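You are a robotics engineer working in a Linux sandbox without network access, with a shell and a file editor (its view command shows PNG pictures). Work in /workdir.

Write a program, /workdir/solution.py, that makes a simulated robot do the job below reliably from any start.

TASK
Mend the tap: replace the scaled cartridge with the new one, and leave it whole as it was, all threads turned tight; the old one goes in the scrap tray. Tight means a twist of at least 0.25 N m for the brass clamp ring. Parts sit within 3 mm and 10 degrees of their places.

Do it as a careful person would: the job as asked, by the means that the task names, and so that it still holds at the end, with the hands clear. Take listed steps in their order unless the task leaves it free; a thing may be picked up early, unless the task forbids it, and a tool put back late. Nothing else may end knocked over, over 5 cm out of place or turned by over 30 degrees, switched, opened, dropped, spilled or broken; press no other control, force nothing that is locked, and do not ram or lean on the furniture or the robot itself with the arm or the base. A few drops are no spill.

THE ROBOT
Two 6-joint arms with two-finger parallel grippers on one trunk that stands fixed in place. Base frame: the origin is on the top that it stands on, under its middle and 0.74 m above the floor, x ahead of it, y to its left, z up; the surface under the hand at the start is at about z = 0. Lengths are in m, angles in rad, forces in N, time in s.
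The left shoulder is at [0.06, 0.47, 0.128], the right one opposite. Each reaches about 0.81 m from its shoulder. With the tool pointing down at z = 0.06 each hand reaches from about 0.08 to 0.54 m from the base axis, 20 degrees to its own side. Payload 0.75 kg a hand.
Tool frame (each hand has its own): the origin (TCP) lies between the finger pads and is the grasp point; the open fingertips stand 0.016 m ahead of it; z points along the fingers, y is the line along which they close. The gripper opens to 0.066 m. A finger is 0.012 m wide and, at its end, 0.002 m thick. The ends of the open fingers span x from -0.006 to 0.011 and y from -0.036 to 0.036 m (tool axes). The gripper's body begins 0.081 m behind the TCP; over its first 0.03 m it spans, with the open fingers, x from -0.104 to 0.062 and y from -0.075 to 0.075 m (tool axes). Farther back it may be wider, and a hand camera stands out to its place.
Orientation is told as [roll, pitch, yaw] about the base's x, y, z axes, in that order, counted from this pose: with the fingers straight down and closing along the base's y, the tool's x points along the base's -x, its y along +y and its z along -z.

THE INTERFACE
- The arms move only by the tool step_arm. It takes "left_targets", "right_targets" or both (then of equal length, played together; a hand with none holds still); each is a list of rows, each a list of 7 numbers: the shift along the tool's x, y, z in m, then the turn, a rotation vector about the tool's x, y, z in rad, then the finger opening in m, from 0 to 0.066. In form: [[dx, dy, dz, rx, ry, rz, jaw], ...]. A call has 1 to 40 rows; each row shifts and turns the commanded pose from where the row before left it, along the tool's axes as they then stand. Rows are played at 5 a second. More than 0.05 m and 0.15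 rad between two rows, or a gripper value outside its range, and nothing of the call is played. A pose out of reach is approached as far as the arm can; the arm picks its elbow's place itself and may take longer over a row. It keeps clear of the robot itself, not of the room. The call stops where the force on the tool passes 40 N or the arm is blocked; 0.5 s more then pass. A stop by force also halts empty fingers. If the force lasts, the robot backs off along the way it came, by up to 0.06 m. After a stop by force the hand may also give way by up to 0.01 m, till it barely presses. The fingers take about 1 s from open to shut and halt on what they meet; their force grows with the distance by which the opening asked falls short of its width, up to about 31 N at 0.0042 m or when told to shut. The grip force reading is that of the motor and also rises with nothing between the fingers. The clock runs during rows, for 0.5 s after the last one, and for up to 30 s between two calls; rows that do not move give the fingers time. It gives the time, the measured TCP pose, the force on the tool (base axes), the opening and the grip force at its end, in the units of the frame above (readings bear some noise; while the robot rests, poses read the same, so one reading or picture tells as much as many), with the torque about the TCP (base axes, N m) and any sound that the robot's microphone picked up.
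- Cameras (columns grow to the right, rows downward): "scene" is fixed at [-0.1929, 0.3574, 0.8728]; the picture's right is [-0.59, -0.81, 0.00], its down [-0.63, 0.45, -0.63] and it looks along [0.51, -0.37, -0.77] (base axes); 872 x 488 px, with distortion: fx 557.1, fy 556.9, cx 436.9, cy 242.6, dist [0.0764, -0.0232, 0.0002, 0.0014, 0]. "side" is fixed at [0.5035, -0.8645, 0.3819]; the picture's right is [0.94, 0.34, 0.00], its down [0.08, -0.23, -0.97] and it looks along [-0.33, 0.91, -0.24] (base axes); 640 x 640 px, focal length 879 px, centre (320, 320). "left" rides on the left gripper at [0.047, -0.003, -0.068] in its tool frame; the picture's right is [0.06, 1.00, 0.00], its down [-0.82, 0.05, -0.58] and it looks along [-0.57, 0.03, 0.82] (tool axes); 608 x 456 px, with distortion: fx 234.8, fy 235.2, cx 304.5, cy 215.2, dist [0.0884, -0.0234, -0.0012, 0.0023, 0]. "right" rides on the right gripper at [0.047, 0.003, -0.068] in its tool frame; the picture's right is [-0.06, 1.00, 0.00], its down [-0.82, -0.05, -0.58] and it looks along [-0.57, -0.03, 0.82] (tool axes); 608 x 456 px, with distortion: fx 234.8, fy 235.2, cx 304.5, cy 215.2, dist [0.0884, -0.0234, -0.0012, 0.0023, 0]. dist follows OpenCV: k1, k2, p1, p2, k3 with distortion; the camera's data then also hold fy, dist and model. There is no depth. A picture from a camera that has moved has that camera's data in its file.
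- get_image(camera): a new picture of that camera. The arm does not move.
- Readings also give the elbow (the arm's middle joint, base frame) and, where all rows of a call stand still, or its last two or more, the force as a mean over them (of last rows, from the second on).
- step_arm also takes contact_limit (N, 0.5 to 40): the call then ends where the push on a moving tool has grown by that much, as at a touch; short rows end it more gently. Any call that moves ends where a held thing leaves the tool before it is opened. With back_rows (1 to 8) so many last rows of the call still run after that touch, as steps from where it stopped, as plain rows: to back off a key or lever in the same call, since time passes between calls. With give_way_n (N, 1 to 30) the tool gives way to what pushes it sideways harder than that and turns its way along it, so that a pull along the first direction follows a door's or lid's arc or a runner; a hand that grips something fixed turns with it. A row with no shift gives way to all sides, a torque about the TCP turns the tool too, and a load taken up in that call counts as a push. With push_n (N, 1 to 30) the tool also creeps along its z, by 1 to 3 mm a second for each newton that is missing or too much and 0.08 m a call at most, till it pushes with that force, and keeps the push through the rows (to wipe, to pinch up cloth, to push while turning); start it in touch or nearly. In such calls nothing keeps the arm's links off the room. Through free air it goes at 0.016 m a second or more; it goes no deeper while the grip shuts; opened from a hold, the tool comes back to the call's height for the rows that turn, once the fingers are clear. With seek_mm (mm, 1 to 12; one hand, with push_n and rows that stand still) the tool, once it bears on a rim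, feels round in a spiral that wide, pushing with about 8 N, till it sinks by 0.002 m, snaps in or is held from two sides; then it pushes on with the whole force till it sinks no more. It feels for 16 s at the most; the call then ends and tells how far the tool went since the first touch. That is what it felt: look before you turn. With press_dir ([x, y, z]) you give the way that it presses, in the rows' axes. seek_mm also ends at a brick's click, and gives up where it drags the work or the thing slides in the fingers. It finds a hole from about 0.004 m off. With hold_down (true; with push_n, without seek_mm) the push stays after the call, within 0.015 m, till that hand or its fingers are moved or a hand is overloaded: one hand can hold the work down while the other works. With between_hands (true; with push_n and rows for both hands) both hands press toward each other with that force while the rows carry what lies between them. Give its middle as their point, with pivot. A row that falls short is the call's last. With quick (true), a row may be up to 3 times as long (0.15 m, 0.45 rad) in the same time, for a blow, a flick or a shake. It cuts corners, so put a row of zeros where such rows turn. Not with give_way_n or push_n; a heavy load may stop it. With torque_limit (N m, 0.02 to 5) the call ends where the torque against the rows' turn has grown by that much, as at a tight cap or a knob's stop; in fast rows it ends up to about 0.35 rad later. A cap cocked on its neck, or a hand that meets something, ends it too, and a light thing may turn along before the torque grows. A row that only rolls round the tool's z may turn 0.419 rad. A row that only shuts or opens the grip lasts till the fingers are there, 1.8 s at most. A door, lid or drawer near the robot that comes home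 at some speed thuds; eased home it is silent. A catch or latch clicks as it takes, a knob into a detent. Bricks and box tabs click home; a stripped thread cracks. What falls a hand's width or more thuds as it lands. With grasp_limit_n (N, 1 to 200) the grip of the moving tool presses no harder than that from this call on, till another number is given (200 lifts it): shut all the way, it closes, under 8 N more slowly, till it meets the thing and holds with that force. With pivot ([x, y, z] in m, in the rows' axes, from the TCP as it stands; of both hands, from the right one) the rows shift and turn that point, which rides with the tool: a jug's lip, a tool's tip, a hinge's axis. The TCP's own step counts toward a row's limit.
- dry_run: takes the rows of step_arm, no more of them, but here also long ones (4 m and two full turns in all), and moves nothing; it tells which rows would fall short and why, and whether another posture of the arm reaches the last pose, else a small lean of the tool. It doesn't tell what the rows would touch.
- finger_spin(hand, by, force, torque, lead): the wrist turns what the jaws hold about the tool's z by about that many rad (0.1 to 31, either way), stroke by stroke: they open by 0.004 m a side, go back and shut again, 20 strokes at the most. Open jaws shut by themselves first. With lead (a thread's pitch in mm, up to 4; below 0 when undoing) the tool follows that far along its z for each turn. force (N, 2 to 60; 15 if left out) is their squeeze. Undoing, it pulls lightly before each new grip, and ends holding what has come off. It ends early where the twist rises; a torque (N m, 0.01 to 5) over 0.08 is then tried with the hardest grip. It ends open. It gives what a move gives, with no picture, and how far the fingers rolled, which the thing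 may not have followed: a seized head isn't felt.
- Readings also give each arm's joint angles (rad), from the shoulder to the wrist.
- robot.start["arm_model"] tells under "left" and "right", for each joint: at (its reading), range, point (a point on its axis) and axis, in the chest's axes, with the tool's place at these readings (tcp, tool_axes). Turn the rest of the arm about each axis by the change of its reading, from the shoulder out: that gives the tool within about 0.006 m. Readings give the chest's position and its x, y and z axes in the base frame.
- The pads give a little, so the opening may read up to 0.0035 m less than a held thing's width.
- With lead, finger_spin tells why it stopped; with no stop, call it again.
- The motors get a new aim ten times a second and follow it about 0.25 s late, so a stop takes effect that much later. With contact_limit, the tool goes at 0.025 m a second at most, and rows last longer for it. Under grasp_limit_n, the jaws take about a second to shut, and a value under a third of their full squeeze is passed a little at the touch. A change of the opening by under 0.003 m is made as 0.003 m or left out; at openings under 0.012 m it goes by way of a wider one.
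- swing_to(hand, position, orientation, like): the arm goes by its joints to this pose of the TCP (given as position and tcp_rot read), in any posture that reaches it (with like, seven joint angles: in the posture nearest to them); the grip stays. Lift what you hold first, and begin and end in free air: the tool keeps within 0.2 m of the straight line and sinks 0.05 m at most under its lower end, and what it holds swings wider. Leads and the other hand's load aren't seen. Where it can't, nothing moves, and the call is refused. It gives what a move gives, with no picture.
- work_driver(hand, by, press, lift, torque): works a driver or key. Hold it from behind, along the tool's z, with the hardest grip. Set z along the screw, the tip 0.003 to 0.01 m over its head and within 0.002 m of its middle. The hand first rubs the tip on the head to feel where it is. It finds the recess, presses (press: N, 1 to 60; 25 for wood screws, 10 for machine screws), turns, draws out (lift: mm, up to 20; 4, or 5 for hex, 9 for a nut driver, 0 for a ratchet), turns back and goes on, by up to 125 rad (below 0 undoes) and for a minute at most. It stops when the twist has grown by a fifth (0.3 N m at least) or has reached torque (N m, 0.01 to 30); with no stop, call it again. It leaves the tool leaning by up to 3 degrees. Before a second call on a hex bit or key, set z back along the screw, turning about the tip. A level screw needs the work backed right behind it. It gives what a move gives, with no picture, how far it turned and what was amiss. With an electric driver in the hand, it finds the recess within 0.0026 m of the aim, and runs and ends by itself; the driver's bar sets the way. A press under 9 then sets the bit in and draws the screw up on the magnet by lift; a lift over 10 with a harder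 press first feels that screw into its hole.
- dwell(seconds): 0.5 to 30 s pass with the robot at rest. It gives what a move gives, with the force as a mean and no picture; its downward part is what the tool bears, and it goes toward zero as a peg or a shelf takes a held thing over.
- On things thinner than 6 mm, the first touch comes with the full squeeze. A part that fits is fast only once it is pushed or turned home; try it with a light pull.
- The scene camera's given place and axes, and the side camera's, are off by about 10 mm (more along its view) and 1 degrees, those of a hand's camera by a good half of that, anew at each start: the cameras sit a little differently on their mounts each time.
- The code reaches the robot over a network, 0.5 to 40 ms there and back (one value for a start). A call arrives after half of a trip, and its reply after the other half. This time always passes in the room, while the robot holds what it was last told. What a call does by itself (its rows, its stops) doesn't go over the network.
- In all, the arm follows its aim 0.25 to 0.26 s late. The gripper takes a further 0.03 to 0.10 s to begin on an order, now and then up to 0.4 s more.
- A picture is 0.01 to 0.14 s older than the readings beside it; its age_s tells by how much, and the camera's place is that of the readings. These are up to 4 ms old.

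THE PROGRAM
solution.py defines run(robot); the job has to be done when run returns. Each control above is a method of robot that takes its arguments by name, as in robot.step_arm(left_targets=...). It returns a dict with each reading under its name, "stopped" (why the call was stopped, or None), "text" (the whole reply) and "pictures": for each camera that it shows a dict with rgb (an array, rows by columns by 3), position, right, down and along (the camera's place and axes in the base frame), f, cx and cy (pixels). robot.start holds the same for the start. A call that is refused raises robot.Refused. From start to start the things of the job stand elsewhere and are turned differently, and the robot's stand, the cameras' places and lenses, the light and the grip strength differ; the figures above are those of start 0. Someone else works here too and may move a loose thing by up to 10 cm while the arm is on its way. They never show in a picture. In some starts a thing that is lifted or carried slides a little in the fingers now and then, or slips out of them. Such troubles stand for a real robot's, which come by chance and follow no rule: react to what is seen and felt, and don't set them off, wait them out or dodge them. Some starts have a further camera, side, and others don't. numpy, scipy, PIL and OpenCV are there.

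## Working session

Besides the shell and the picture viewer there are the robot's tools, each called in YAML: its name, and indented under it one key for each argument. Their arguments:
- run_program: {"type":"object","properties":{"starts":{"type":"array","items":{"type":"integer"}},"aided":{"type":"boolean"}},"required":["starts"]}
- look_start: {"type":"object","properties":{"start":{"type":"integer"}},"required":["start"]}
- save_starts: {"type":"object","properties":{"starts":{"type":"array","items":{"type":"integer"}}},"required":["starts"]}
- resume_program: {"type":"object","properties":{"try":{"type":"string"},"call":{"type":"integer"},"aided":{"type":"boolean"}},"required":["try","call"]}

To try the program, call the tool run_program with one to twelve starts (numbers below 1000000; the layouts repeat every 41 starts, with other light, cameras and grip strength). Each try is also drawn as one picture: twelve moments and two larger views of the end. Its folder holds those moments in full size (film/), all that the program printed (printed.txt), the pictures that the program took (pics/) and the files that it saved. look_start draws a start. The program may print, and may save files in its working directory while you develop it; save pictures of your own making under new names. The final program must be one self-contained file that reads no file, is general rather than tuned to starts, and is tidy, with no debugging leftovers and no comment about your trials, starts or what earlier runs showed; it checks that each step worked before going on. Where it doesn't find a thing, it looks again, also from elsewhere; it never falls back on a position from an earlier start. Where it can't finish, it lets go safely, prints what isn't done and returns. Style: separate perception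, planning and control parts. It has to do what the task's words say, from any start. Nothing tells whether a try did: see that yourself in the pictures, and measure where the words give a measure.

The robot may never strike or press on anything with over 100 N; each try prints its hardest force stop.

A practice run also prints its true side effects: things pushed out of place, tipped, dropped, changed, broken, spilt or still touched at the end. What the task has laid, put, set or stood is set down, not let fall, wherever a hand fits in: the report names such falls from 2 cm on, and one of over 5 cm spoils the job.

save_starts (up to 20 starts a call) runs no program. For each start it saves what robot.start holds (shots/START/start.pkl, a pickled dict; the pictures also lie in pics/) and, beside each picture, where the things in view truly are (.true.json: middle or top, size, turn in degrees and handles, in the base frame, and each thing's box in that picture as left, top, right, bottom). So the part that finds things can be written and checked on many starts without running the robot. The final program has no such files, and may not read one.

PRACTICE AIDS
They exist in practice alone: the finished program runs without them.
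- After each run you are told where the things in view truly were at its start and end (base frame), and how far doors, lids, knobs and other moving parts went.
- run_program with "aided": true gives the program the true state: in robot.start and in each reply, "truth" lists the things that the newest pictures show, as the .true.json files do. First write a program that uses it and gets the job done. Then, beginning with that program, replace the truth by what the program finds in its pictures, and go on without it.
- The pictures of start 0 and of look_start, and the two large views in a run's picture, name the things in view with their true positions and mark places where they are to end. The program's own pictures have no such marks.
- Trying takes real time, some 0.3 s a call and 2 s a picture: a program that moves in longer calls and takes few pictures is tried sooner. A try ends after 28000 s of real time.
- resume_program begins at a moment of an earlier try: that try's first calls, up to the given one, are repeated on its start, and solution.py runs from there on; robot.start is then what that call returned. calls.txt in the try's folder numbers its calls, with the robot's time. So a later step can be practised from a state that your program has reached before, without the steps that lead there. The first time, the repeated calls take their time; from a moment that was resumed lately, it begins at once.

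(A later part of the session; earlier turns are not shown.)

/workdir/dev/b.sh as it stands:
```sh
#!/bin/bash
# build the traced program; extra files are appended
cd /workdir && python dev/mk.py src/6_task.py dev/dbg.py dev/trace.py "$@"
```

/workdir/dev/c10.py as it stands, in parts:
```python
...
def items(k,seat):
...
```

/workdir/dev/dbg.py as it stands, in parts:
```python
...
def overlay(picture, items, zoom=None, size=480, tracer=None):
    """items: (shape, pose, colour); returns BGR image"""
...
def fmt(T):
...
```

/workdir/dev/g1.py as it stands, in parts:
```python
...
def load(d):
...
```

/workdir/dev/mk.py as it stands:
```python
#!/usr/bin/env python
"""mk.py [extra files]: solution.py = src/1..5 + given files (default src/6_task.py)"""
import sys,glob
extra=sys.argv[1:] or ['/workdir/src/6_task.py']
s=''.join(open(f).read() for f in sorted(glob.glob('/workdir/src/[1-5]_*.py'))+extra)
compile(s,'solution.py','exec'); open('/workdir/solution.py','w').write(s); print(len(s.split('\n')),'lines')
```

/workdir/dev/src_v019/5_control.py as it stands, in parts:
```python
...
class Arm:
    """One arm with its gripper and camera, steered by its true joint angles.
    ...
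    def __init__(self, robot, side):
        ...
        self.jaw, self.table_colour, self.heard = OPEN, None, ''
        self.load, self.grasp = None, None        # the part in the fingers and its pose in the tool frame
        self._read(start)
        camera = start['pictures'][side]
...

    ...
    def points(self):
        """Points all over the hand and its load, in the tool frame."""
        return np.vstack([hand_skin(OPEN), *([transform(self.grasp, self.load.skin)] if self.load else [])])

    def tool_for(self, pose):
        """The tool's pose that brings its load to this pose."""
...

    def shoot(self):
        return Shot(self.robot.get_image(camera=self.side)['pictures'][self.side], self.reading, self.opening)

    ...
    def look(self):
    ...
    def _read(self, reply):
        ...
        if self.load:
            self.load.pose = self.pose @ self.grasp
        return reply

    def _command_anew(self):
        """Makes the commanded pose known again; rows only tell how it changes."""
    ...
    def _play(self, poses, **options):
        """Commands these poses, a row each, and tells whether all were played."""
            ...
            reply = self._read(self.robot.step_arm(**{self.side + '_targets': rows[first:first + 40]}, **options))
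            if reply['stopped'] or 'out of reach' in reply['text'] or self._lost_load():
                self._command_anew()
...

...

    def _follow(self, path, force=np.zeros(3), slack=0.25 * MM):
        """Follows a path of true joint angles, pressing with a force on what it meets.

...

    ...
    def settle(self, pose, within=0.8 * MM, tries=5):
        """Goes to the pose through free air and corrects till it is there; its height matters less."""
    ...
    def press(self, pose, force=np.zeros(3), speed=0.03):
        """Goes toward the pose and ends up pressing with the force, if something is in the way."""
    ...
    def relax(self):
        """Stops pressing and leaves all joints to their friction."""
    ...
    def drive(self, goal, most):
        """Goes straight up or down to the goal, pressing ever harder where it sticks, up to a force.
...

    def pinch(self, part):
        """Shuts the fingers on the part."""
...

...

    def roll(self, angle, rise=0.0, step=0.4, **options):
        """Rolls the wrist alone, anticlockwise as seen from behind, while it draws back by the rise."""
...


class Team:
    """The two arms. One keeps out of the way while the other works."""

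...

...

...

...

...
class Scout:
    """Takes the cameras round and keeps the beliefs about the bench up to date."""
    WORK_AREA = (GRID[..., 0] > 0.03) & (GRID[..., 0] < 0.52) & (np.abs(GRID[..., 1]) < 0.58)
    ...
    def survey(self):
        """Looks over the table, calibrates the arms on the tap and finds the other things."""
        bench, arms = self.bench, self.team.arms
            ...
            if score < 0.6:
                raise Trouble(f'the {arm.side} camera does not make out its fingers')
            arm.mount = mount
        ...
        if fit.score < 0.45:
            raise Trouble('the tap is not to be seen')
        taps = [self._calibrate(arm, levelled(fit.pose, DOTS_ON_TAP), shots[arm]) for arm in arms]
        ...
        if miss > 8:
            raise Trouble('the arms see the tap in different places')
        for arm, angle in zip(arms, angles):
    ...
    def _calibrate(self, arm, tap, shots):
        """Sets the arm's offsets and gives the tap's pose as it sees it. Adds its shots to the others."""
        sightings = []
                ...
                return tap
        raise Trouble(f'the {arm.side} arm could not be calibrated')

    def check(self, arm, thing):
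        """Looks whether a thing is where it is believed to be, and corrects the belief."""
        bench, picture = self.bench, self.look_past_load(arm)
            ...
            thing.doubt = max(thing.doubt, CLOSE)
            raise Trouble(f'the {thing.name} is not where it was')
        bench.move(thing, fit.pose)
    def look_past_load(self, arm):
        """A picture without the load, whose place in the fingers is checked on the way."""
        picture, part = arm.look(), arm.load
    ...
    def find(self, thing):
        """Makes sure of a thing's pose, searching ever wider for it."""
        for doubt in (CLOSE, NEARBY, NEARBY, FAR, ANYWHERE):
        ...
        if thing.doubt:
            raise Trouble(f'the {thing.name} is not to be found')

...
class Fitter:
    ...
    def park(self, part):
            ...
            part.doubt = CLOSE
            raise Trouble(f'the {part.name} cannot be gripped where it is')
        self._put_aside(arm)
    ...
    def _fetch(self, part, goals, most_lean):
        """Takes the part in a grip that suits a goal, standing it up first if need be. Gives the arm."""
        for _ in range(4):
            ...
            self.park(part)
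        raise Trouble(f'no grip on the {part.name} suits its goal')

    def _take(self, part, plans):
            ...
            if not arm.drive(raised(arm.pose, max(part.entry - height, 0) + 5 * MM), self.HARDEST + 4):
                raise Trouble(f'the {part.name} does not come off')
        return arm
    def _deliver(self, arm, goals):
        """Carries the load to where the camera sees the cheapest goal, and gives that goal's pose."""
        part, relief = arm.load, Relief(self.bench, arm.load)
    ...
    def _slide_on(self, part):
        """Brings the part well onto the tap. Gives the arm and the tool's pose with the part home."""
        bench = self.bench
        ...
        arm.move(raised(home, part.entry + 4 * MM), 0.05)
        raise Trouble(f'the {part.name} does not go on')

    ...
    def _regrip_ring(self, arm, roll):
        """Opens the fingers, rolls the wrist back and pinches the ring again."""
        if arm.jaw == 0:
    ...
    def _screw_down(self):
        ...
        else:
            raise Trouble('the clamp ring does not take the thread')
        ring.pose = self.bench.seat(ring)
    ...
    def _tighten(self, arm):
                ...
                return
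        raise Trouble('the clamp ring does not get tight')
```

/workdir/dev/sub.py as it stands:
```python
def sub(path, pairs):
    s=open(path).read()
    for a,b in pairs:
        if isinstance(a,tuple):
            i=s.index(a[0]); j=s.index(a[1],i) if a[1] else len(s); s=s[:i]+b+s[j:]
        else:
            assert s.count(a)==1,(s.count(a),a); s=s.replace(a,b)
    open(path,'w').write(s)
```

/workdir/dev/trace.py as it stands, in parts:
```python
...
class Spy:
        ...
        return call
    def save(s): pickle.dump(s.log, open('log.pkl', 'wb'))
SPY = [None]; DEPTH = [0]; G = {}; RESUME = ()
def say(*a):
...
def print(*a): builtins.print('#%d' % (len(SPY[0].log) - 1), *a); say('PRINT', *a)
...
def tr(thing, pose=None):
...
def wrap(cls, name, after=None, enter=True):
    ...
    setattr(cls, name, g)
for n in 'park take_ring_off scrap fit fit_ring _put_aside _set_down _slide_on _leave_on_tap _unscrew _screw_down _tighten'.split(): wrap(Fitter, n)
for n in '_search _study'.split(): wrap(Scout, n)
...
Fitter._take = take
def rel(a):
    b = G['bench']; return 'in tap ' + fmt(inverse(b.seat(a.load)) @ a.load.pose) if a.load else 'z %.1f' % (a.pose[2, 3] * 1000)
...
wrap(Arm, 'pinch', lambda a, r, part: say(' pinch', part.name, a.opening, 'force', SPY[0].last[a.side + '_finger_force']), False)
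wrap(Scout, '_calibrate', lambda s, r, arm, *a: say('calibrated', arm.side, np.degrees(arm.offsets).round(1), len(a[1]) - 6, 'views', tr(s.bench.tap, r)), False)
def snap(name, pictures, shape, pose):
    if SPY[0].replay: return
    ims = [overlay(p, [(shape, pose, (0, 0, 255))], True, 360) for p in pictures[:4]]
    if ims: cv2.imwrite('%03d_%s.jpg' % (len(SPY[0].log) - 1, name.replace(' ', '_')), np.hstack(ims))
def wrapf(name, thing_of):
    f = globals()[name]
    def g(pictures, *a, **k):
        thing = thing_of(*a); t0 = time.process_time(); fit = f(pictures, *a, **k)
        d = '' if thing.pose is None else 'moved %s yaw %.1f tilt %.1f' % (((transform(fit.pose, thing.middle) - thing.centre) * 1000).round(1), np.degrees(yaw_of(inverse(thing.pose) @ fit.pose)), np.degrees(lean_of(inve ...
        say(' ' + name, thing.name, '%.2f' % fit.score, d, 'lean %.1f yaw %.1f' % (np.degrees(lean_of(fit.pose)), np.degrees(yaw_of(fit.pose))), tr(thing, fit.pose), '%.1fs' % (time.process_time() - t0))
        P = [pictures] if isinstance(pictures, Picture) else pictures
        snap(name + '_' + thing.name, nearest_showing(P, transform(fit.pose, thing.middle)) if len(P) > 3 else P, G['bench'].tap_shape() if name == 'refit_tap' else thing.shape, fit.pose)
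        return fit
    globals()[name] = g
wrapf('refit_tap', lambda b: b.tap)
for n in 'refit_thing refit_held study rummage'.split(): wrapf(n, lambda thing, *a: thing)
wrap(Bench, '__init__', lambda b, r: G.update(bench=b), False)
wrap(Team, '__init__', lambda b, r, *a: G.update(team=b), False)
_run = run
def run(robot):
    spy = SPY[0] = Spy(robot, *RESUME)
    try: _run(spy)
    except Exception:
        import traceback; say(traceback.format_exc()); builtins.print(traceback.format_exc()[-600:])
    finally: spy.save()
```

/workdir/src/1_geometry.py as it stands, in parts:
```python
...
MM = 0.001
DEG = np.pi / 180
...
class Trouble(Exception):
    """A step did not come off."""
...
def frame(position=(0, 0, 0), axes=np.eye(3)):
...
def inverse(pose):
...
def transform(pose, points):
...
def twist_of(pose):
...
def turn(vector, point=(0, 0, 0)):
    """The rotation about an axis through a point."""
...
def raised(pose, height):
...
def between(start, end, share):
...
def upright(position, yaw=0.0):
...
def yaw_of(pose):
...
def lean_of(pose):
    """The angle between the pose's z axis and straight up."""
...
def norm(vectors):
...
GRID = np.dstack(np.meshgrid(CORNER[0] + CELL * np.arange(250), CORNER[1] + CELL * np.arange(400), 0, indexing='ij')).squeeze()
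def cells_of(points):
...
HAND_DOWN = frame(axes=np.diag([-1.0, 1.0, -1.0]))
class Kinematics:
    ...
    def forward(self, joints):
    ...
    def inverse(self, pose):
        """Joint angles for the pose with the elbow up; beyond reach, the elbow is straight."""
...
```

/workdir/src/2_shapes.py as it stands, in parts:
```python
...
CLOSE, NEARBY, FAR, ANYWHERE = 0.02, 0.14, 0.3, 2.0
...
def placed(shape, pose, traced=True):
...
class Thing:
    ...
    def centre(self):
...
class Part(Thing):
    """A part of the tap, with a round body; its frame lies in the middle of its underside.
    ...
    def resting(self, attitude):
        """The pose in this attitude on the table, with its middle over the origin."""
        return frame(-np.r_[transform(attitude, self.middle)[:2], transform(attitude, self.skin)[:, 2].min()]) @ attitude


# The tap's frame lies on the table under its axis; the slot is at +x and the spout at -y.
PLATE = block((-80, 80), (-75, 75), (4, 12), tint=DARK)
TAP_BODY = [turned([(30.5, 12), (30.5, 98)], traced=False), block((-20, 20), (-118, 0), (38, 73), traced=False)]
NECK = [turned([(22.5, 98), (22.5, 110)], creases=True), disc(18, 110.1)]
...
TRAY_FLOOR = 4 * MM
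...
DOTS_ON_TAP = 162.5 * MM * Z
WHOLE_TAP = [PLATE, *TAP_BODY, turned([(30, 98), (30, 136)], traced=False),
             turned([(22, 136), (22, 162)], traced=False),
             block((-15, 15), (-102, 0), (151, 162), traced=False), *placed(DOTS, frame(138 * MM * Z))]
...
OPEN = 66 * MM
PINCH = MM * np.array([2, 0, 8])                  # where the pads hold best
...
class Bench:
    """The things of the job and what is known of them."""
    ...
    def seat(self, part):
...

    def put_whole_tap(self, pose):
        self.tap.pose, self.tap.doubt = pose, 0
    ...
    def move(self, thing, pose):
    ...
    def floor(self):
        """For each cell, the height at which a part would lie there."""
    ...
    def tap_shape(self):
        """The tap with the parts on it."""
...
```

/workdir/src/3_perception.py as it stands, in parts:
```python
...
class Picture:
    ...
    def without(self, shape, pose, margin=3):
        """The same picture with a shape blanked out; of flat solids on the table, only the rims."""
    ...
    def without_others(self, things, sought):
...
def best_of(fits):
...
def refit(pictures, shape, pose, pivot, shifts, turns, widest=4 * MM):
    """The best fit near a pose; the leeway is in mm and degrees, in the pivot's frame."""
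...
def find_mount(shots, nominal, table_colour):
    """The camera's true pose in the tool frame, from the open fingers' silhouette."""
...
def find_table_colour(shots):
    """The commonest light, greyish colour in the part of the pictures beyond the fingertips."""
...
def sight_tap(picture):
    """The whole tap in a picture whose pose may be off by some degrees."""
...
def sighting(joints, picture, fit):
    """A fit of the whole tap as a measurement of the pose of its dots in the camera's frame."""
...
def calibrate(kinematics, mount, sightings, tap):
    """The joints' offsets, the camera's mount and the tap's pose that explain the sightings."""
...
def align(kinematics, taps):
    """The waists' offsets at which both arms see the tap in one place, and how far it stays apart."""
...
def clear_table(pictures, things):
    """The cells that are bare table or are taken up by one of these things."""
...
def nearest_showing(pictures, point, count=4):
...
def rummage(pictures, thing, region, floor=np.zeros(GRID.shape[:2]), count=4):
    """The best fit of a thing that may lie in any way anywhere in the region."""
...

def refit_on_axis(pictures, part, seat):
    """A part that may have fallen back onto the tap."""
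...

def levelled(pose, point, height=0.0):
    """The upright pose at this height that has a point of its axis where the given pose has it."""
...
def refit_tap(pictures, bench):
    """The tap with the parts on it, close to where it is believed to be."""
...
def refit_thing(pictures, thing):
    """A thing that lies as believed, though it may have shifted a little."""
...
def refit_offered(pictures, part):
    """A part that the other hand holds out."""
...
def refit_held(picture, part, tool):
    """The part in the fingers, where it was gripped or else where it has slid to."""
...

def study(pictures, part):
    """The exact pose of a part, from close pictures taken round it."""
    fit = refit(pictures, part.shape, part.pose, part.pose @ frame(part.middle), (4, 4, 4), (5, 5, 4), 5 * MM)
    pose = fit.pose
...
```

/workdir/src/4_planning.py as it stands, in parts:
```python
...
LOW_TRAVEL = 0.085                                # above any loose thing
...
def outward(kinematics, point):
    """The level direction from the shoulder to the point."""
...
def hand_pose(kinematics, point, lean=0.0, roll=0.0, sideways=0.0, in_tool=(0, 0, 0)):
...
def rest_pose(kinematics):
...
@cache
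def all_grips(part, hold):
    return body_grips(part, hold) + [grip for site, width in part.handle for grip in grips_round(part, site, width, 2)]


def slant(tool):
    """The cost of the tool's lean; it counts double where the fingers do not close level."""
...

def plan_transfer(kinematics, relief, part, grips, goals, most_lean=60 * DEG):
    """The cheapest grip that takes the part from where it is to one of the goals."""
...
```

```bash
cd /workdir && cat > dev/ed1.py <<'EOF'
exec(open('/workdir/dev/sub.py').read())
sub('/workdir/src/4_planning.py', [
(("@cache\ndef all_grips", "def slant"), '''@cache
def all_grips(part):
    return ([grip for hold in sorted({part.table_hold, part.tap_hold}) for grip in body_grips(part, hold)]
            + [grip for site, width in part.handle for grip in grips_round(part, site, width, 2)])


'''),
("def plan_transfer(kinematics, relief, part, grips, goals, most_lean=60 * DEG):", "def plan_transfer(kinematics, relief, part, grips, goals, most_lean):"),
])
sub('/workdir/src/5_control.py', [
("        self.load, self.grasp = None, None        # the part in the fingers and its pose in the tool frame\n",
 "        self.grip, self.load = None, None         # the grip under way, and the part once it is held\n"),
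("[transform(self.grasp, self.load.skin)]", "[transform(inverse(self.grip.pose), self.load.skin)]"),
(("    def tool_for(self, pose):", "    def shoot(self):"), ""),
("            self.load.pose = self.pose @ self.grasp\n", "            self.load.pose = self.pose @ inverse(self.grip.pose)\n"),
(("            if reply['stopped'] or 'out of reach'", "    def _follow("), '''            slipped = self.load and ('left the tool' in (reply['stopped'] or '') or not self._pinching())
            if slipped or reply['stopped'] or 'out of reach' in reply['text']:
                self._command_anew()
                if slipped:
                    part, self.load = self.load, None
                    part.fall()
                    raise Trouble(f'the {part.name} slipped out of the fingers')
                return False
        return True

    def _pinching(self):
        return -5 * MM < self.opening - self.grip.width < 6 * MM

'''),
(("    def pinch(self, part):", "    def roll("), '''    def open_for(self, grip):
        """Has the fingers open for a grip during the next move."""
        self.grip, self.jaw = grip, grip.opening

    def pinch(self, part):
        """Shuts the fingers on the part."""
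        self._set_fingers(0)
        if not self._pinching():
            part.doubt = NEARBY
            raise Trouble(f'the fingers missed the {part.name}')

    def hold(self, part):
        """Takes the part up as the load; the fingers bring it to their middle."""
        self.pinch(part)
        pose = inverse(part.pose) @ self.pose
        aside = (inverse(pose) @ self.grip.pose @ frame(PINCH))[1, 3]
        self.load, self.grip = part, self.grip._replace(pose=pose @ frame(aside * Y))

    def let_go(self):
        self.load = None
        self._set_fingers(self.grip.opening)

    def _set_fingers(self, opening):
        self.relax()
        self.jaw = opening
        self._play([self.command] * 2)

    def withdraw(self, distance=45 * MM):
        """Lets go and backs off along the fingers."""
        if self.jaw == 0:
            self.let_go()
        self.grip = None
        self.move(backed_off(self.kinematics, self.pose, distance), 0.08)

'''),
(("class Team:", None), open('/workdir/dev/new_tail.py').read()),
])
sub('/workdir/src/2_shapes.py', [
('''transform(attitude, self.skin)[:, 2].min()]) @ attitude
''', '''transform(attitude, self.skin)[:, 2].min()]) @ attitude

    def fall(self):
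        """Takes the part to have landed somewhere round the place below it."""
        self.pose, self.doubt = frame(self.centre * [1, 1, 0]) @ self.rests[0], NEARBY
'''),
('''    def put_whole_tap(self, pose):''', '''    def height_of(self, part):
        """How far the part is above its seat."""
        return (part.pose - self.seat(part))[2, 3]

    def is_on_tap(self, part):
        """Whether the part stands squarely on the tap's axis, slid on at least a little."""
        offset = inverse(self.seat(part)) @ part.pose
        return norm(offset[:2, 3]) < 6 * MM and -6 * MM < offset[2, 3] < part.entry - 2 * MM and lean_of(offset) < 8 * DEG

    def put_on_tap(self, part):
        yaw = yaw_of(inverse(self.tap.pose) @ part.pose)
        part.pose = self.seat(part) @ upright(max(self.height_of(part), 0) * Z, yaw)
        self.riders.append(part)

    def put_whole_tap(self, pose):'''),
])
EOF
cat > dev/new_tail.py <<'EOF'
class Team:
    """The two arms. One keeps out of the way while the other works."""

    def __init__(self, robot, bench):
        self.bench, self.arms = bench, [Arm(robot, 'left'), Arm(robot, 'right')]
        bench.shoulders = [arm.kinematics.shoulder for arm in self.arms]

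    def nearest(self, point):
        return min(self.arms, key=lambda arm: norm(point - arm.kinematics.shoulder))

    def other(self, arm):
        return self.arms[arm is self.arms[0]]

    def go(self, arm, pose):
        """Takes the other arm out of the way and this one to the pose."""
        self.rest(self.other(arm))
        self.travel(arm, pose)

    def rest(self, arm):
        pose = rest_pose(arm.kinematics)
        if norm((pose - arm.pose)[:3, 3]) > 0.04:
            self.travel(arm, pose)

    def travel(self, arm, pose):
        """Takes the arm to the pose, over whatever stands on the table."""
        for corner in route(arm.kinematics, Relief(self.bench, arm.load), arm.pose, pose, arm.points):
            step = twist_of(inverse(arm.pose) @ corner)
            if norm(step[:3]) + 0.1 * norm(step[3:]) > 3 * MM:
                arm.move(corner, 0.15 if norm(step[:3]) > 0.1 else 0.08)


class Scout:
    """Takes the cameras round and keeps the beliefs about the bench up to date."""
    WORK_AREA = (GRID[..., 0] > -0.05) & (GRID[..., 0] < 0.52) & (np.abs(GRID[..., 1]) < 0.58)
    FOUND = 0.25                                  # the least score of a true fit

    def __init__(self, team):
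        self.team, self.bench, self.surveys, self.searches = team, team.bench, 0, 0

    def survey(self):
        """Looks over the table, calibrates the arms on the tap and finds the other things."""
        bench, arms = self.bench, self.team.arms
        shots = self._look_over_table()
        for arm in arms:
            arm.table_colour = find_table_colour([shot.data for shot in shots[arm]])
            mount, score = find_mount([shot.data for shot in shots[arm]], arm.mount, arm.table_colour)
            if score < 0.6:
                raise Trouble(f'the {arm.side} camera does not make out its fingers')
            arm.mount = mount
        fit = best_of(sight_tap(arm.picture(shot)) for arm in arms for shot in shots[arm])
        if fit.score < 0.45:
            raise Trouble('the tap is not to be seen')
        taps = [self._calibrate(arm, levelled(fit.pose, DOTS_ON_TAP), shots[arm]) for arm in arms]
        angles, taps, miss = align([arm.kinematics for arm in arms], taps)
        if miss > 8:
            raise Trouble('the arms see the tap in different places')
        for arm, angle in zip(arms, angles):
            arm.offsets[0] += angle
        bench.put_whole_tap(between(*taps, 0.5))
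        pictures = [arm.picture(shot).without(WHOLE_TAP[1:], bench.tap.pose) for arm in arms for shot in shots[arm]]
        for thing in (bench.tray, bench.board, bench.new):
            fit = rummage(pictures, thing, self.WORK_AREA & (GRID[..., 0] > 0.03))
            if fit.score > self.FOUND:
                thing.pose, thing.doubt = fit.pose, CLOSE
        bench.clear = clear_table(pictures, [thing for thing in bench.things if thing.pose is not None])

    def _look_over_table(self):
        shots = {arm: [] for arm in self.team.arms}
        for arm in self.team.arms:
            arm.jaw = OPEN
            for pose in vantage_points(arm.kinematics, self.surveys % 3):
                self.team.go(arm, pose)
                shots[arm].append(arm.shoot())
        self.surveys += 1
        return shots

    def _calibrate(self, arm, tap, shots):
        """Sets the arm's offsets and gives the tap's pose as it sees it. Adds its shots to the others."""
        views, sightings = list(views_of_tap(arm.kinematics, tap, (self.surveys - 1) % 3)), []
        self.team.go(arm, views[0])
        for index, pose in enumerate(views):
            if index:
                arm.move(pose)
            shots.append(arm.shoot())
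            picture = arm.picture(shots[-1])
            fit = sight_tap(picture)
            if fit.score > 0.5:
                sightings.append(sighting(arm.reading, picture, fit))
            if index >= 6 and len(sightings) >= 5:
                offsets, mount, seen, agreeing = calibrate(arm.kinematics, arm.mount, sightings, tap)
                if agreeing >= (6 if index < 12 else 5):
                    arm.offsets, arm.mount = offsets, mount
                    return seen
        raise Trouble(f'the {arm.side} arm could not be calibrated')

    def check(self, arm, thing):
        """Looks whether a thing is where it is believed to be, and corrects the belief."""
        bench, picture = self.bench, self.look_past_load(arm)
        thing = bench.tap if thing in bench.riders else thing
        fit = refit_tap([picture], bench) if thing is bench.tap else refit_thing([picture], thing)
        if fit.score < self.FOUND:
            thing.doubt = CLOSE
            raise Trouble(f'the {thing.name} is not where it was')
        bench.move(thing, fit.pose)

    def look_past_load(self, arm):
        """A picture without the load, whose place in the fingers is checked on the way."""
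        picture, part = arm.look(), arm.load
        if not part:
            return picture
        part.pose = refit_held(picture, part, arm.pose).pose
        arm.grip = arm.grip._replace(pose=inverse(part.pose) @ arm.pose)
        return picture.without(part.shape, part.pose)

    def find(self, thing):
        """Makes sure of a thing's pose, searching ever wider for it."""
        last = thing.pose
        for doubt in (CLOSE, NEARBY, NEARBY, FAR, ANYWHERE):
            if 0 < thing.doubt <= doubt and (doubt == CLOSE or self._search(thing, doubt)):
                self._study(thing)
                if thing.doubt and last is not None:
                    self.bench.move(thing, last)
        if thing.doubt:
            raise Trouble(f'the {thing.name} is not to be found')

    def _look_round(self, point, distance):
        arm, pictures = self.team.nearest(point), []
        self.searches += 1
        for pose in views_of(arm.kinematics, Relief(self.bench), point, distance, (0, 0.7, -0.7)[self.searches % 3]):
            arm.jaw = OPEN
            self.team.go(arm, pose)
            pictures.append(arm.look())
        return pictures

    def _search(self, thing, doubt):
        if doubt == ANYWHERE:
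            pictures = [arm.picture(shot) for arm, shots in self._look_over_table().items() for shot in shots]
            region = self.WORK_AREA
        else:
            place = thing.centre * [1, 1, 0]
            pictures, region = self._look_round(place, 0.2 + 0.4 * doubt), norm(GRID - place) < doubt + 0.04
        fit = locate(pictures, self.bench, thing, region & self.bench.clear if doubt == NEARBY else region, 4)
        if fit.score > self.FOUND:
            self.bench.move(thing, fit.pose)
        return fit.score > self.FOUND

    def _study(self, thing):
        bench = self.bench
        if thing in bench.parts:
            pictures = self._look_round(thing.centre, 0.075)
            fit = locate(pictures, bench, thing, norm((GRID - thing.centre)[..., :2]) < 0.025, 1)
            fit = study(pictures, thing, fit.pose) if fit.score > self.FOUND else fit
        else:
            pictures = self._look_round(thing.centre, 0.14)
            fit = refit_tap(pictures, bench) if thing is bench.tap else refit_thing(pictures, thing)
        if fit.score > self.FOUND:
            bench.move(thing, fit.pose)
            thing.doubt = 0
            bench.clear |= norm((GRID - thing.centre)[..., :2]) < 0.05
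            if thing in bench.parts and bench.is_on_tap(thing):
                bench.put_on_tap(thing)


class Porter:
    """Picks parts up, carries them and sets them down."""

    def __init__(self, scout):
        self.scout, self.team, self.bench = scout, scout.team, scout.bench

    def fetch(self, part, grips, goals, most_lean=60 * DEG):
        """Takes the part in a grip that suits a goal, standing it up first if need be. Gives the arm."""
        for _ in range(3):
            arm = self._take(part, grips, lambda arm, relief: goals(), most_lean)
            if arm:
                return arm
            self.park(part)
        raise Trouble(f'no grip on the {part.name} suits its goal')

    def park(self, part):
        """Stands the part on the table, by way of the other hand if it has to be turned over."""
        arm = self._take(part, all_grips(part), lambda arm, relief: self._parking(arm, relief, part, part.rests[:1]))
        if not arm:
            giver = self._take(part, all_grips(part), lambda arm, relief: [Goal(0, part.pose)])
            if not giver:
                part.doubt = NEARBY
                raise Trouble(f'the {part.name} cannot be gripped where it is')
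            arm = self._hand_over(giver)
        self.put_aside(arm)

    def _parking(self, arm, relief, part, rests):
        tap = self.bench.tap.pose[:3, 3]
        user = self.team.nearest(self.bench.tray.centre if part is self.bench.old and not self.bench.tray.doubt else tap)
        return parking_goals(arm.kinematics, relief, part, rests, tap - 0.18 * outward(user.kinematics, tap))

    def _take(self, part, grips, goals, most_lean=60 * DEG):
        """Grips the part by the cheaper of the arms' plans and pulls it off the tap. Gives the arm, if any."""
        self.scout.find(self.bench.tap)
        self.scout.find(part)
        relief = Relief(self.bench, part)
        plans = {arm: plan_transfer(arm.kinematics, relief, part, grips, goals(arm, relief), most_lean) for arm in self.team.arms}
        arm = min(plans, key=lambda arm: plans[arm].cost)
        grip = plans[arm].grip
        if grip is None:
            return None
        arm.open_for(grip)
        self.bench.snags.append(part.pose @ grip.pose)
        self.team.go(arm, backed_off(arm.kinematics, part.pose @ grip.pose))
        for _ in range(2):
            self.scout.check(arm, part)
            arm.settle(part.pose @ grip.pose)
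        arm.hold(part)
        self.bench.snags.pop()
        if part in self.bench.riders:
            self.pull_off(arm)
        return arm

    def pull_off(self, arm):
        part = arm.load
        self.bench.riders.remove(part)
        if not arm.drive(raised(arm.pose, max(part.entry - self.bench.height_of(part), 0) + 5 * MM), part.pull):
            raise Trouble(f'the {part.name} does not come off')

    def _hand_over(self, giver):
        """Passes the load to the other hand in mid-air. Gives that arm."""
        part, taker = giver.load, self.team.other(giver)
        _, grip, pose = plan_handover(giver.kinematics, taker.kinematics, part, giver.grip)
        if grip is None:
            self.bench.snags.append(giver.pose)
            raise Trouble(f'the {part.name} cannot be turned over')
        self.team.go(giver, pose @ giver.grip.pose)
        self.scout.look_past_load(giver)
        taker.open_for(grip)
        self.team.travel(taker, part.pose @ grip.pose @ frame(-0.1 * Z))
        for back in (45 * MM, 0, 0):
            fit = refit_offered([taker.look()], part)
            if fit.score < self.scout.FOUND:
                raise Trouble(f'the {taker.side} camera does not make out the {part.name}')
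            part.pose = fit.pose
            taker.settle(part.pose @ grip.pose @ frame(-back * Z), 1.2 * MM)
        taker.hold(part)
        giver.withdraw(0.1)
        return taker

    def deliver(self, arm, goals):
        """Carries the load to where the camera sees the cheapest goal, and gives that goal's pose."""
        relief = Relief(self.bench, arm.load)
        goal = plan_delivery(arm.kinematics, relief, arm.grip, goals).pose
        if goal is None:
            raise Trouble(f'there is no place to put the {arm.load.name}')
        self.team.go(arm, peeking(arm.kinematics, relief, goal @ arm.grip.pose, LOW_TRAVEL + 5 * MM))
        return goal

    def put_aside(self, arm):
        part = arm.load
        goal = self.deliver(arm, self._parking(arm, Relief(self.bench, part), part, part.rests))
        self.scout.look_past_load(arm)
        self.set_down(arm, goal)

    def set_down(self, arm, goal):
        part, tool = arm.load, goal @ arm.grip.pose
        arm.move(leaned_into_reach(arm.kinematics, raised(tool, LOW_TRAVEL)))
        arm.settle(raised(tool, 8 * MM), 1.5 * MM)
        arm.press(raised(tool, -2 * MM))
        arm.let_go()
        part.pose = frame((part.pose - goal)[:3, 3] * [1, 1, 0]) @ goal
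        arm.withdraw()
        self.scout.check(arm, part)


class Fitter:
    """The work on the tap. Each public method can be begun again after trouble."""
    HARDEST = 32                                  # N, for pushing a part home
    SWEEP = 162 * DEG                             # the wrist's roll to either side in a stroke
    RISE = 1.5 * MM * SWEEP / np.pi               # of the clamp ring in a stroke
    THREAD = 5 * MM                               # its rise till it is free

    def __init__(self, porter):
        self.porter, self.scout, self.team, self.bench = porter, porter.scout, porter.team, porter.bench

    def take_off(self, part):
        self.scout.find(part)
        if part is self.bench.ring and part in self.bench.riders:
            self.porter.put_aside(self._unscrew())
        elif part.centre[2] > LOW_TRAVEL:
            self.porter.park(part)

    def scrap(self, part):
        """Sets the part down in the tray."""
        tray = self.bench.tray

        def goals():
            return [Goal(3 * rank, pose) for rank, rest in enumerate(part.rests)
                    for pose in spun_round(tray.pose[:3, 3] * [1, 1, 0] + TRAY_FLOOR * Z, rest)]

        self.scout.find(tray)
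        arm = self.porter.fetch(part, all_grips(part), goals)
        goal, planned = self.porter.deliver(arm, goals()), tray.centre
        self.scout.check(arm, tray)
        self.porter.set_down(arm, frame((tray.centre - planned) * [1, 1, 0]) @ goal)

    def fit(self, part):
        """Slides the part onto the tap and presses it home; all but the cartridge snap in."""
        arm, aim = self._slide_on(part)
        for twist in np.array([0, 4, -4, 8, -8, 12, -12]) * DEG:
            arm.drive(raised(turn(twist * Z, part.centre) @ aim, -3 * MM), self.HARDEST)
            if 'snap' in arm.heard:
                break
            arm.relax()
            if part is self.bench.new and self.bench.height_of(part) < 2 * MM:
                break
        else:
            raise Trouble(f'the {part.name} does not go home')
        self._leave_on_tap(arm)

    def fit_ring(self):
        ring = self.bench.ring
        self.scout.find(ring)
        if ring not in self.bench.riders or self.bench.height_of(ring) > ring.well_on:
            arm, aim = self._slide_on(ring)
            arm.drive(aim, 0)
            self._leave_on_tap(arm)
        self._tighten(self._screw_down())

    def clear_hands(self):
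        """Leaves the hands empty and clear, without letting anything fall."""
        for arm in sorted(self.team.arms, key=lambda arm: arm.load is not None):
            if arm.load and self.bench.is_on_tap(arm.load):
                self._leave_on_tap(arm)
            elif arm.load:
                self.porter.put_aside(arm)
            elif arm.grip:
                arm.withdraw()

    def _slide_on(self, part):
        """Brings the part well onto the tap. Gives the arm and the tool's pose with the part home."""
        bench = self.bench
        arm = self.porter.fetch(part, body_grips(part, part.tap_hold), lambda: [Goal(0, bench.seat(part))], 22 * DEG)
        clear = max(solid.vertices[:, 2].max() for solid in bench.tap_shape()) - part.seat[2, 3] + 15 * MM
        self.team.go(arm, peeking(arm.kinematics, Relief(bench, part), bench.seat(part) @ arm.grip.pose, clear))
        self.scout.check(arm, bench.tap)
        home = bench.seat(part) @ arm.grip.pose
        arm.move(leaned_into_reach(arm.kinematics, raised(home, clear)), 0.08)
        for hop in hops():
            aim = frame(hop) @ home
            arm.settle(raised(aim, part.entry + 4 * MM))
            if arm.drive(raised(aim, part.well_on), part.drag):
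                return arm, aim
        arm.move(raised(home, part.entry + 4 * MM), 0.05)
        raise Trouble(f'the {part.name} does not go on')

    def _leave_on_tap(self, arm):
        part = arm.load
        arm.relax()
        arm.let_go()
        self.bench.put_on_tap(part)
        arm.withdraw()
        self.scout.check(arm, part)

    def _ring_pose(self, arm, roll):
        ring = self.bench.ring
        return hand_pose(arm.kinematics, transform(ring.pose, ring.tap_hold * Z), roll=roll, in_tool=PINCH[2] * Z)

    def _reach_ring(self, roll):
        ring, tap = self.bench.ring, self.bench.tap
        self.scout.find(tap)
        arm = self.team.nearest(tap.centre)
        arm.open_for(Grip(0, inverse(ring.pose) @ self._ring_pose(arm, roll), 2 * ring.radius))
        self.team.go(arm, backed_off(arm.kinematics, self._ring_pose(arm, roll)))
        for _ in range(2):
            self.scout.check(arm, tap)
            arm.settle(self._ring_pose(arm, roll))
        return arm

    def _regrip_ring(self, arm, roll):
        """Opens the fingers, rolls the wrist back and pinches the ring again."""
        if arm.jaw == 0:
            arm.let_go()
            arm.roll(roll + arm.reading[5])
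            arm.settle(self._ring_pose(arm, roll), 1.2 * MM)
        arm.pinch(self.bench.ring)

    def _unscrew(self):
        """Undoes the clamp ring and lifts it off. Gives the arm."""
        bench, ring = self.bench, self.bench.ring
        arm = self._reach_ring(-self.SWEEP)
        for _ in range(max(2, int((self.THREAD - bench.height_of(ring)) / self.RISE) + 1)):
            self._regrip_ring(arm, -self.SWEEP)
            arm.roll(2 * self.SWEEP, self.RISE)
            ring.pose = raised(ring.pose, min(self.RISE, self.THREAD - bench.height_of(ring)))
        arm.grip = arm.grip._replace(pose=inverse(ring.pose) @ self._ring_pose(arm, self.SWEEP))
        arm.hold(ring)
        self.porter.pull_off(arm)
        return arm

    def _screw_down(self):
        """Turns the clamp ring till it is snug. Gives the arm."""
        bench, ring = self.bench, self.bench.ring
        arm = self._reach_ring(self.SWEEP)
        for _ in range(8):
            self._regrip_ring(arm, self.SWEEP)
            arm.press(raised(arm.pose, -MM), -3 * Z)
            snug = not arm.roll(-2 * self.SWEEP, -self.RISE, step=0.1, torque_limit=0.25)
            ring.pose = raised(ring.pose, -min(self.RISE, bench.height_of(ring)))
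            if snug:
                ring.pose = raised(ring.pose, -bench.height_of(ring))
                return arm
        raise Trouble('the clamp ring does not take the thread')

    def _tighten(self, arm):
        """Turns on till the twist is well above what is asked for, friction in the wrist included."""
        self._regrip_ring(arm, 0)
        peak = 0
        for _ in range(30):
            arm.roll(-1.5 * DEG)
            peak = max(peak, arm.twist)
            if peak > 0.55:
                break
        arm.withdraw()
        if peak < 0.42:
            raise Trouble('the clamp ring does not get tight')
EOF
python dev/ed1.py && python - <<'EOF'
exec(open('/workdir/dev/sub.py').read())
sub('/workdir/src/3_perception.py', [
(("def refit_on_axis(", "def levelled("), '''def refit_on_axis(pictures, bench, part):
    """A part that may have fallen back onto the tap, if the tap fits better with it than without."""
    guesses = [raised(bench.seat(part), height) for height in np.arange(0, part.entry + 20 * MM, 8 * MM)]
    fit = best_of(refit(pictures, part.shape, guess, guess @ frame(part.middle), (3, 3, 4), (5, 5, 8)) for guess in guesses)
    tap = bench.tap.pose
    laden, bare = (refit(pictures, bench.tap_shape() + extra, tap, tap, (1, 1, 1), (0.1, 0.1, 0.5)).score
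                   for extra in (placed(part.shape, inverse(tap) @ fit.pose), []))
    return fit if laden > bare else best_of([])


def locate(pictures, bench, thing, region, count):
    """The best fit of a thing in a region, among the other things."""
    pictures_without = [picture.without_others(bench.things, thing) for picture in pictures]
    if thing not in bench.parts:
        return rummage(pictures_without, thing, region, count=count)
    fits = [rummage(pictures_without, thing, region, bench.floor(), count)]
    if region[cells_of(bench.tap.pose[:3, 3])]:
        fits.append(refit_on_axis(pictures, bench, thing))
    return best_of(fits)


'''),
('''def study(pictures, part):''', '''def study(pictures, part, guess):'''),
("part.shape, part.pose, part.pose @ frame(part.middle), (4, 4, 4), (5, 5, 4), 5 * MM)", "part.shape, guess, guess @ frame(part.middle), (4, 4, 4), (5, 5, 4), 5 * MM)"),
])
EOF
cat > src/6_task.py <<'EOF'


# ---------------------------------------------------------------------------------------------
# The job
# ---------------------------------------------------------------------------------------------

ATTEMPTS = 7


def persist(step, fitter, refusal):
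    """Carries out a step, beginning it again after trouble. Tells whether it came off."""
    for _ in range(ATTEMPTS):
        try:
            fitter.clear_hands()
            step()
            return True
        except (Trouble, refusal) as trouble:
            print(f'Trouble: {trouble}.')
    return False


def run(robot):
    bench = Bench()
    team = Team(robot, bench)
    scout = Scout(team)
    fitter = Fitter(Porter(scout))
    steps = [('survey the table', scout.survey),
             ('take off the lever', lambda: fitter.take_off(bench.lever)),
             ('take off the dome', lambda: fitter.take_off(bench.dome)),
             ('take off the clamp ring', lambda: fitter.take_off(bench.ring)),
             ('put the scaled cartridge in the scrap tray', lambda: fitter.scrap(bench.old)),
             ('fit the new cartridge', lambda: fitter.fit(bench.new)),
             ('screw the clamp ring tight', fitter.fit_ring),
             ('fit the dome', lambda: fitter.fit(bench.dome)),
             ('fit the lever', lambda: fitter.fit(bench.lever))]
    while steps and persist(steps[0][1], fitter, robot.Refused):
        del steps[0]
    persist(lambda: [team.rest(arm) for arm in team.arms], fitter, robot.Refused)
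    print('Not done: ' + '; '.join(name for name, _ in steps) + '.' if steps else 'The tap is mended.')
EOF
```

```text
(no output)
```

```bash
cd /workdir && df -h . | tail -1; du -sh runs; du -sh runs/019_start8/*.pkl runs/019_start8/pics runs/019_start8/film; ls runs/019_start8/pics | head -12; ls runs/019_start8/pics | wc -l; head -20 runs/019_start8/calls.txt; python - <<'EOF'
import pickle
L=pickle.load(open('/workdir/runs/019_start8/log.pkl','rb'))
print([i for i,(n,a,r) in enumerate(L) if n=='get_image'][:12], sum(n=='get_image' for n,a,r in L))
print(L[0][2]['truth'][:3])
EOF
```

```text
/dev/vda        252G  5.0G   77G   7% /
2.8G	runs
65M	runs/019_start8/log.pkl
27M	runs/019_start8/pics
3.4M	runs/019_start8/film
000_left.json
000_left.png
000_right.json
000_right.png
000_scene.json
000_scene.png
000_side.json
000_side.png
010_left.json
010_left.png
014_left.json
014_left.png
156
1 0.9 s swing_to
2 1.6 s swing_to
3 2.8 s step_arm
4 6.3 s step_arm
5 7.6 s step_arm
6 11.7 s step_arm
7 12.7 s step_arm
8 12.7 s get_image
9 17.0 s step_arm
10 17.9 s step_arm
11 17.9 s get_image
12 25.7 s step_arm
13 25.7 s get_image
14 28.2 s step_arm
15 29.1 s step_arm
16 29.1 s get_image
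17 30.1 s step_arm
18 35.2 s step_arm
19 35.2 s get_image
20 40.4 s step_arm
[8, 11, 13, 16, 19, 21, 23, 26, 28, 31, 33, 35] 74
[{'name': 'spare basin tap', 'centre': [0.306, -0.019, 0.055], 'size': [0.16, 0.19, 0.11], 'yaw': -38.0, 'tilt': 0, 'foot_top_z': [0.0, 0.11]}, {'name': 'new cartridge', 'centre': [0.349, 0.225, 0.042], 'size': [0.038, 0.035, 0.068], 'yaw': -112.0, 'tilt': 0, 'foot_top_z': [0.008, 0.076]}, {'name': 'chrome dome', 'centre': [0.318, -0.003, 0.117], 'size': [0.058, 0.058, 0.038], 'yaw': -38.0, 'tilt': 0, 'foot_top_z': [0.098, 0.136]}]
```

```bash
cd /workdir && python - <<'EOF'
exec(open('/workdir/dev/sub.py').read())
sub('/workdir/src/5_control.py', [
("aside = (inverse(pose) @ self.grip.pose @ frame(PINCH))[1, 3]", "aside = transform(inverse(pose) @ self.grip.pose, PINCH[2] * Z)[1]"),
("        arm.grip = arm.grip._replace(pose=inverse(ring.pose) @ self._ring_pose(arm, self.SWEEP))\n", ""),
(("            ring.pose = raised(ring.pose, -min(self.RISE, bench.height_of(ring)))", "        raise Trouble('the clamp ring does not take"), '''            share = (arm.reading[5] + self.SWEEP) / (2 * self.SWEEP)
            ring.pose = raised(ring.pose, -min(share * self.RISE, bench.height_of(ring)))
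            if snug and bench.height_of(ring) > self.THREAD / 2:
                arm.withdraw()
                self.porter.put_aside(self._unscrew())
                raise Trouble('the clamp ring binds in the thread')
            if snug:
                ring.pose = raised(ring.pose, -bench.height_of(ring))
                return arm
'''),
])
sub('/workdir/dev/trace.py', [
("    def save(s): pickle.dump(s.log, open('log.pkl', 'wb'))", "    def save(s): pickle.dump(s.log, open('log.pkl', 'wb')); pickle.dump(CASES, open('cases.pkl', 'wb'))"),
("SPY = [None];", "CASES = []; SPY = [None];"),
(("for n in 'park take_ring_off", "def rel(a):"), '''for n in 'take_off scrap fit fit_ring _slide_on _leave_on_tap _unscrew _screw_down _tighten'.split(): wrap(Fitter, n)
for n in 'park put_aside set_down _hand_over'.split(): wrap(Porter, n)
for n in '_search _study'.split(): wrap(Scout, n)
_plan_transfer = plan_transfer
def plan_transfer(k, relief, part, *a):
    t0 = time.process_time(); p = _plan_transfer(k, relief, part, *a); L = lambda T: np.degrees(lean_of(T @ p.grip.pose @ HAND_DOWN))
    say(' plan', part.name, 'LR'[int(k.shoulder[1] < 0)], 'none' if p.grip is None else '%.2f w %.0f lean %d roll %d -> lean %d at %s' % (p.cost, p.grip.width * 1000, L(part.pose), np.degrees(k.inverse(part.pose @ p.grip.pose)[5]), L(p.pose), p.pose[:3, 3].round(3)), '%.1fs' % (time.process_time() - t0))
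    return p
'''),
(("wrap(Scout, '_calibrate'", "wrap(Bench, '__init__'"), '''wrap(Scout, '_calibrate', lambda s, r, arm, *a: say('calibrated', arm.side, np.degrees(arm.offsets).round(1), len(a[1]) - 6, 'views', tr(s.bench.tap, r)), False)
_fall = Part.fall
def fall(s): say('FALL', s.name, 'from', s.centre.round(3), 'in tap', fmt(inverse(G['bench'].seat(s)) @ s.pose)); _fall(s)
Part.fall = fall
_shoot, _picture = Arm.shoot, Arm.picture
def shoot(s):
    shot = _shoot(s); shot.data['call'] = len(SPY[0].log) - 1
    return shot
def picture(s, shot):
    p = _picture(s, shot); p.origin = dict(call=shot.data['call'], side=s.side, pose=p.pose, colour=s.table_colour, tool=s.kinematics.forward(shot.reading + s.offsets), opening=shot.opening)
    return p
Arm.shoot, Arm.picture = shoot, picture
def record(name, P, thing, args, fit):
    b = G['bench']
    CASES.append(dict(kind=name, call=len(SPY[0].log) - 1, pictures=[dict(p.origin, free=np.packbits(p.free)) for p in P], thing=thing.name, args=[np.packbits(a) if isinstance(a, np.ndarray) and a.dtype == bool else a for a in args if not isinstance(a, (Thing, Bench))],
        poses={t.name: t.pose for t in b.things}, riders=[t.name for t in b.riders], clear=np.packbits(b.clear), truth=dict(SPY[0].truth), pose=fit.pose, score=fit.score))
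def snap(name, pictures, shape, pose):
    if SPY[0].replay: return
    ims = [overlay(p, [(shape, pose, (0, 0, 255))], True, 360) for p in pictures[:4]]
    if ims: cv2.imwrite('%03d_%s.jpg' % (len(SPY[0].log) - 1, name.replace(' ', '_')), np.hstack(ims))
def wrapf(name, thing_of):
    f = globals()[name]
    def g(pictures, *a, **k):
        thing = thing_of(*a); t0 = time.process_time(); fit = f(pictures, *a, **k)
        d = '' if thing.pose is None else 'moved %s yaw %.1f tilt %.1f' % (((transform(fit.pose, thing.middle) - thing.centre) * 1000).round(1), np.degrees(yaw_of(inverse(thing.pose) @ fit.pose)), np.degrees(lean_of(inverse(thing.pose) @ fit.pose)))
        say(' ' + name, thing.name, '%.2f' % fit.score, d, 'lean %.1f yaw %.1f' % (np.degrees(lean_of(fit.pose)), np.degrees(yaw_of(fit.pose))), tr(thing, fit.pose), '%.1fs' % (time.process_time() - t0))
        P = [pictures] if isinstance(pictures, Picture) else pictures
        record(name, P, thing, a, fit)
        if name != 'rummage' or thing.pose is None: snap(name + '_' + thing.name, nearest_showing(P, transform(fit.pose, thing.middle)) if len(P) > 3 else P, G['bench'].tap_shape() if name == 'refit_tap' else thing.shape, fit.pose)
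        return fit
    globals()[name] = g
wrapf('refit_tap', lambda b: b.tap)
for n in 'refit_thing refit_held refit_offered study rummage'.split(): wrapf(n, lambda thing, *a: thing)
for n in 'locate refit_on_axis'.split(): wrapf(n, lambda b, thing, *a: thing)
'''),
])
EOF
dev/b.sh && python -c "import solution" && python -m pyflakes src/5_control.py 2>&1 | head -3
```

```text
2013 lines
python3.13: No module named pyflakes
```

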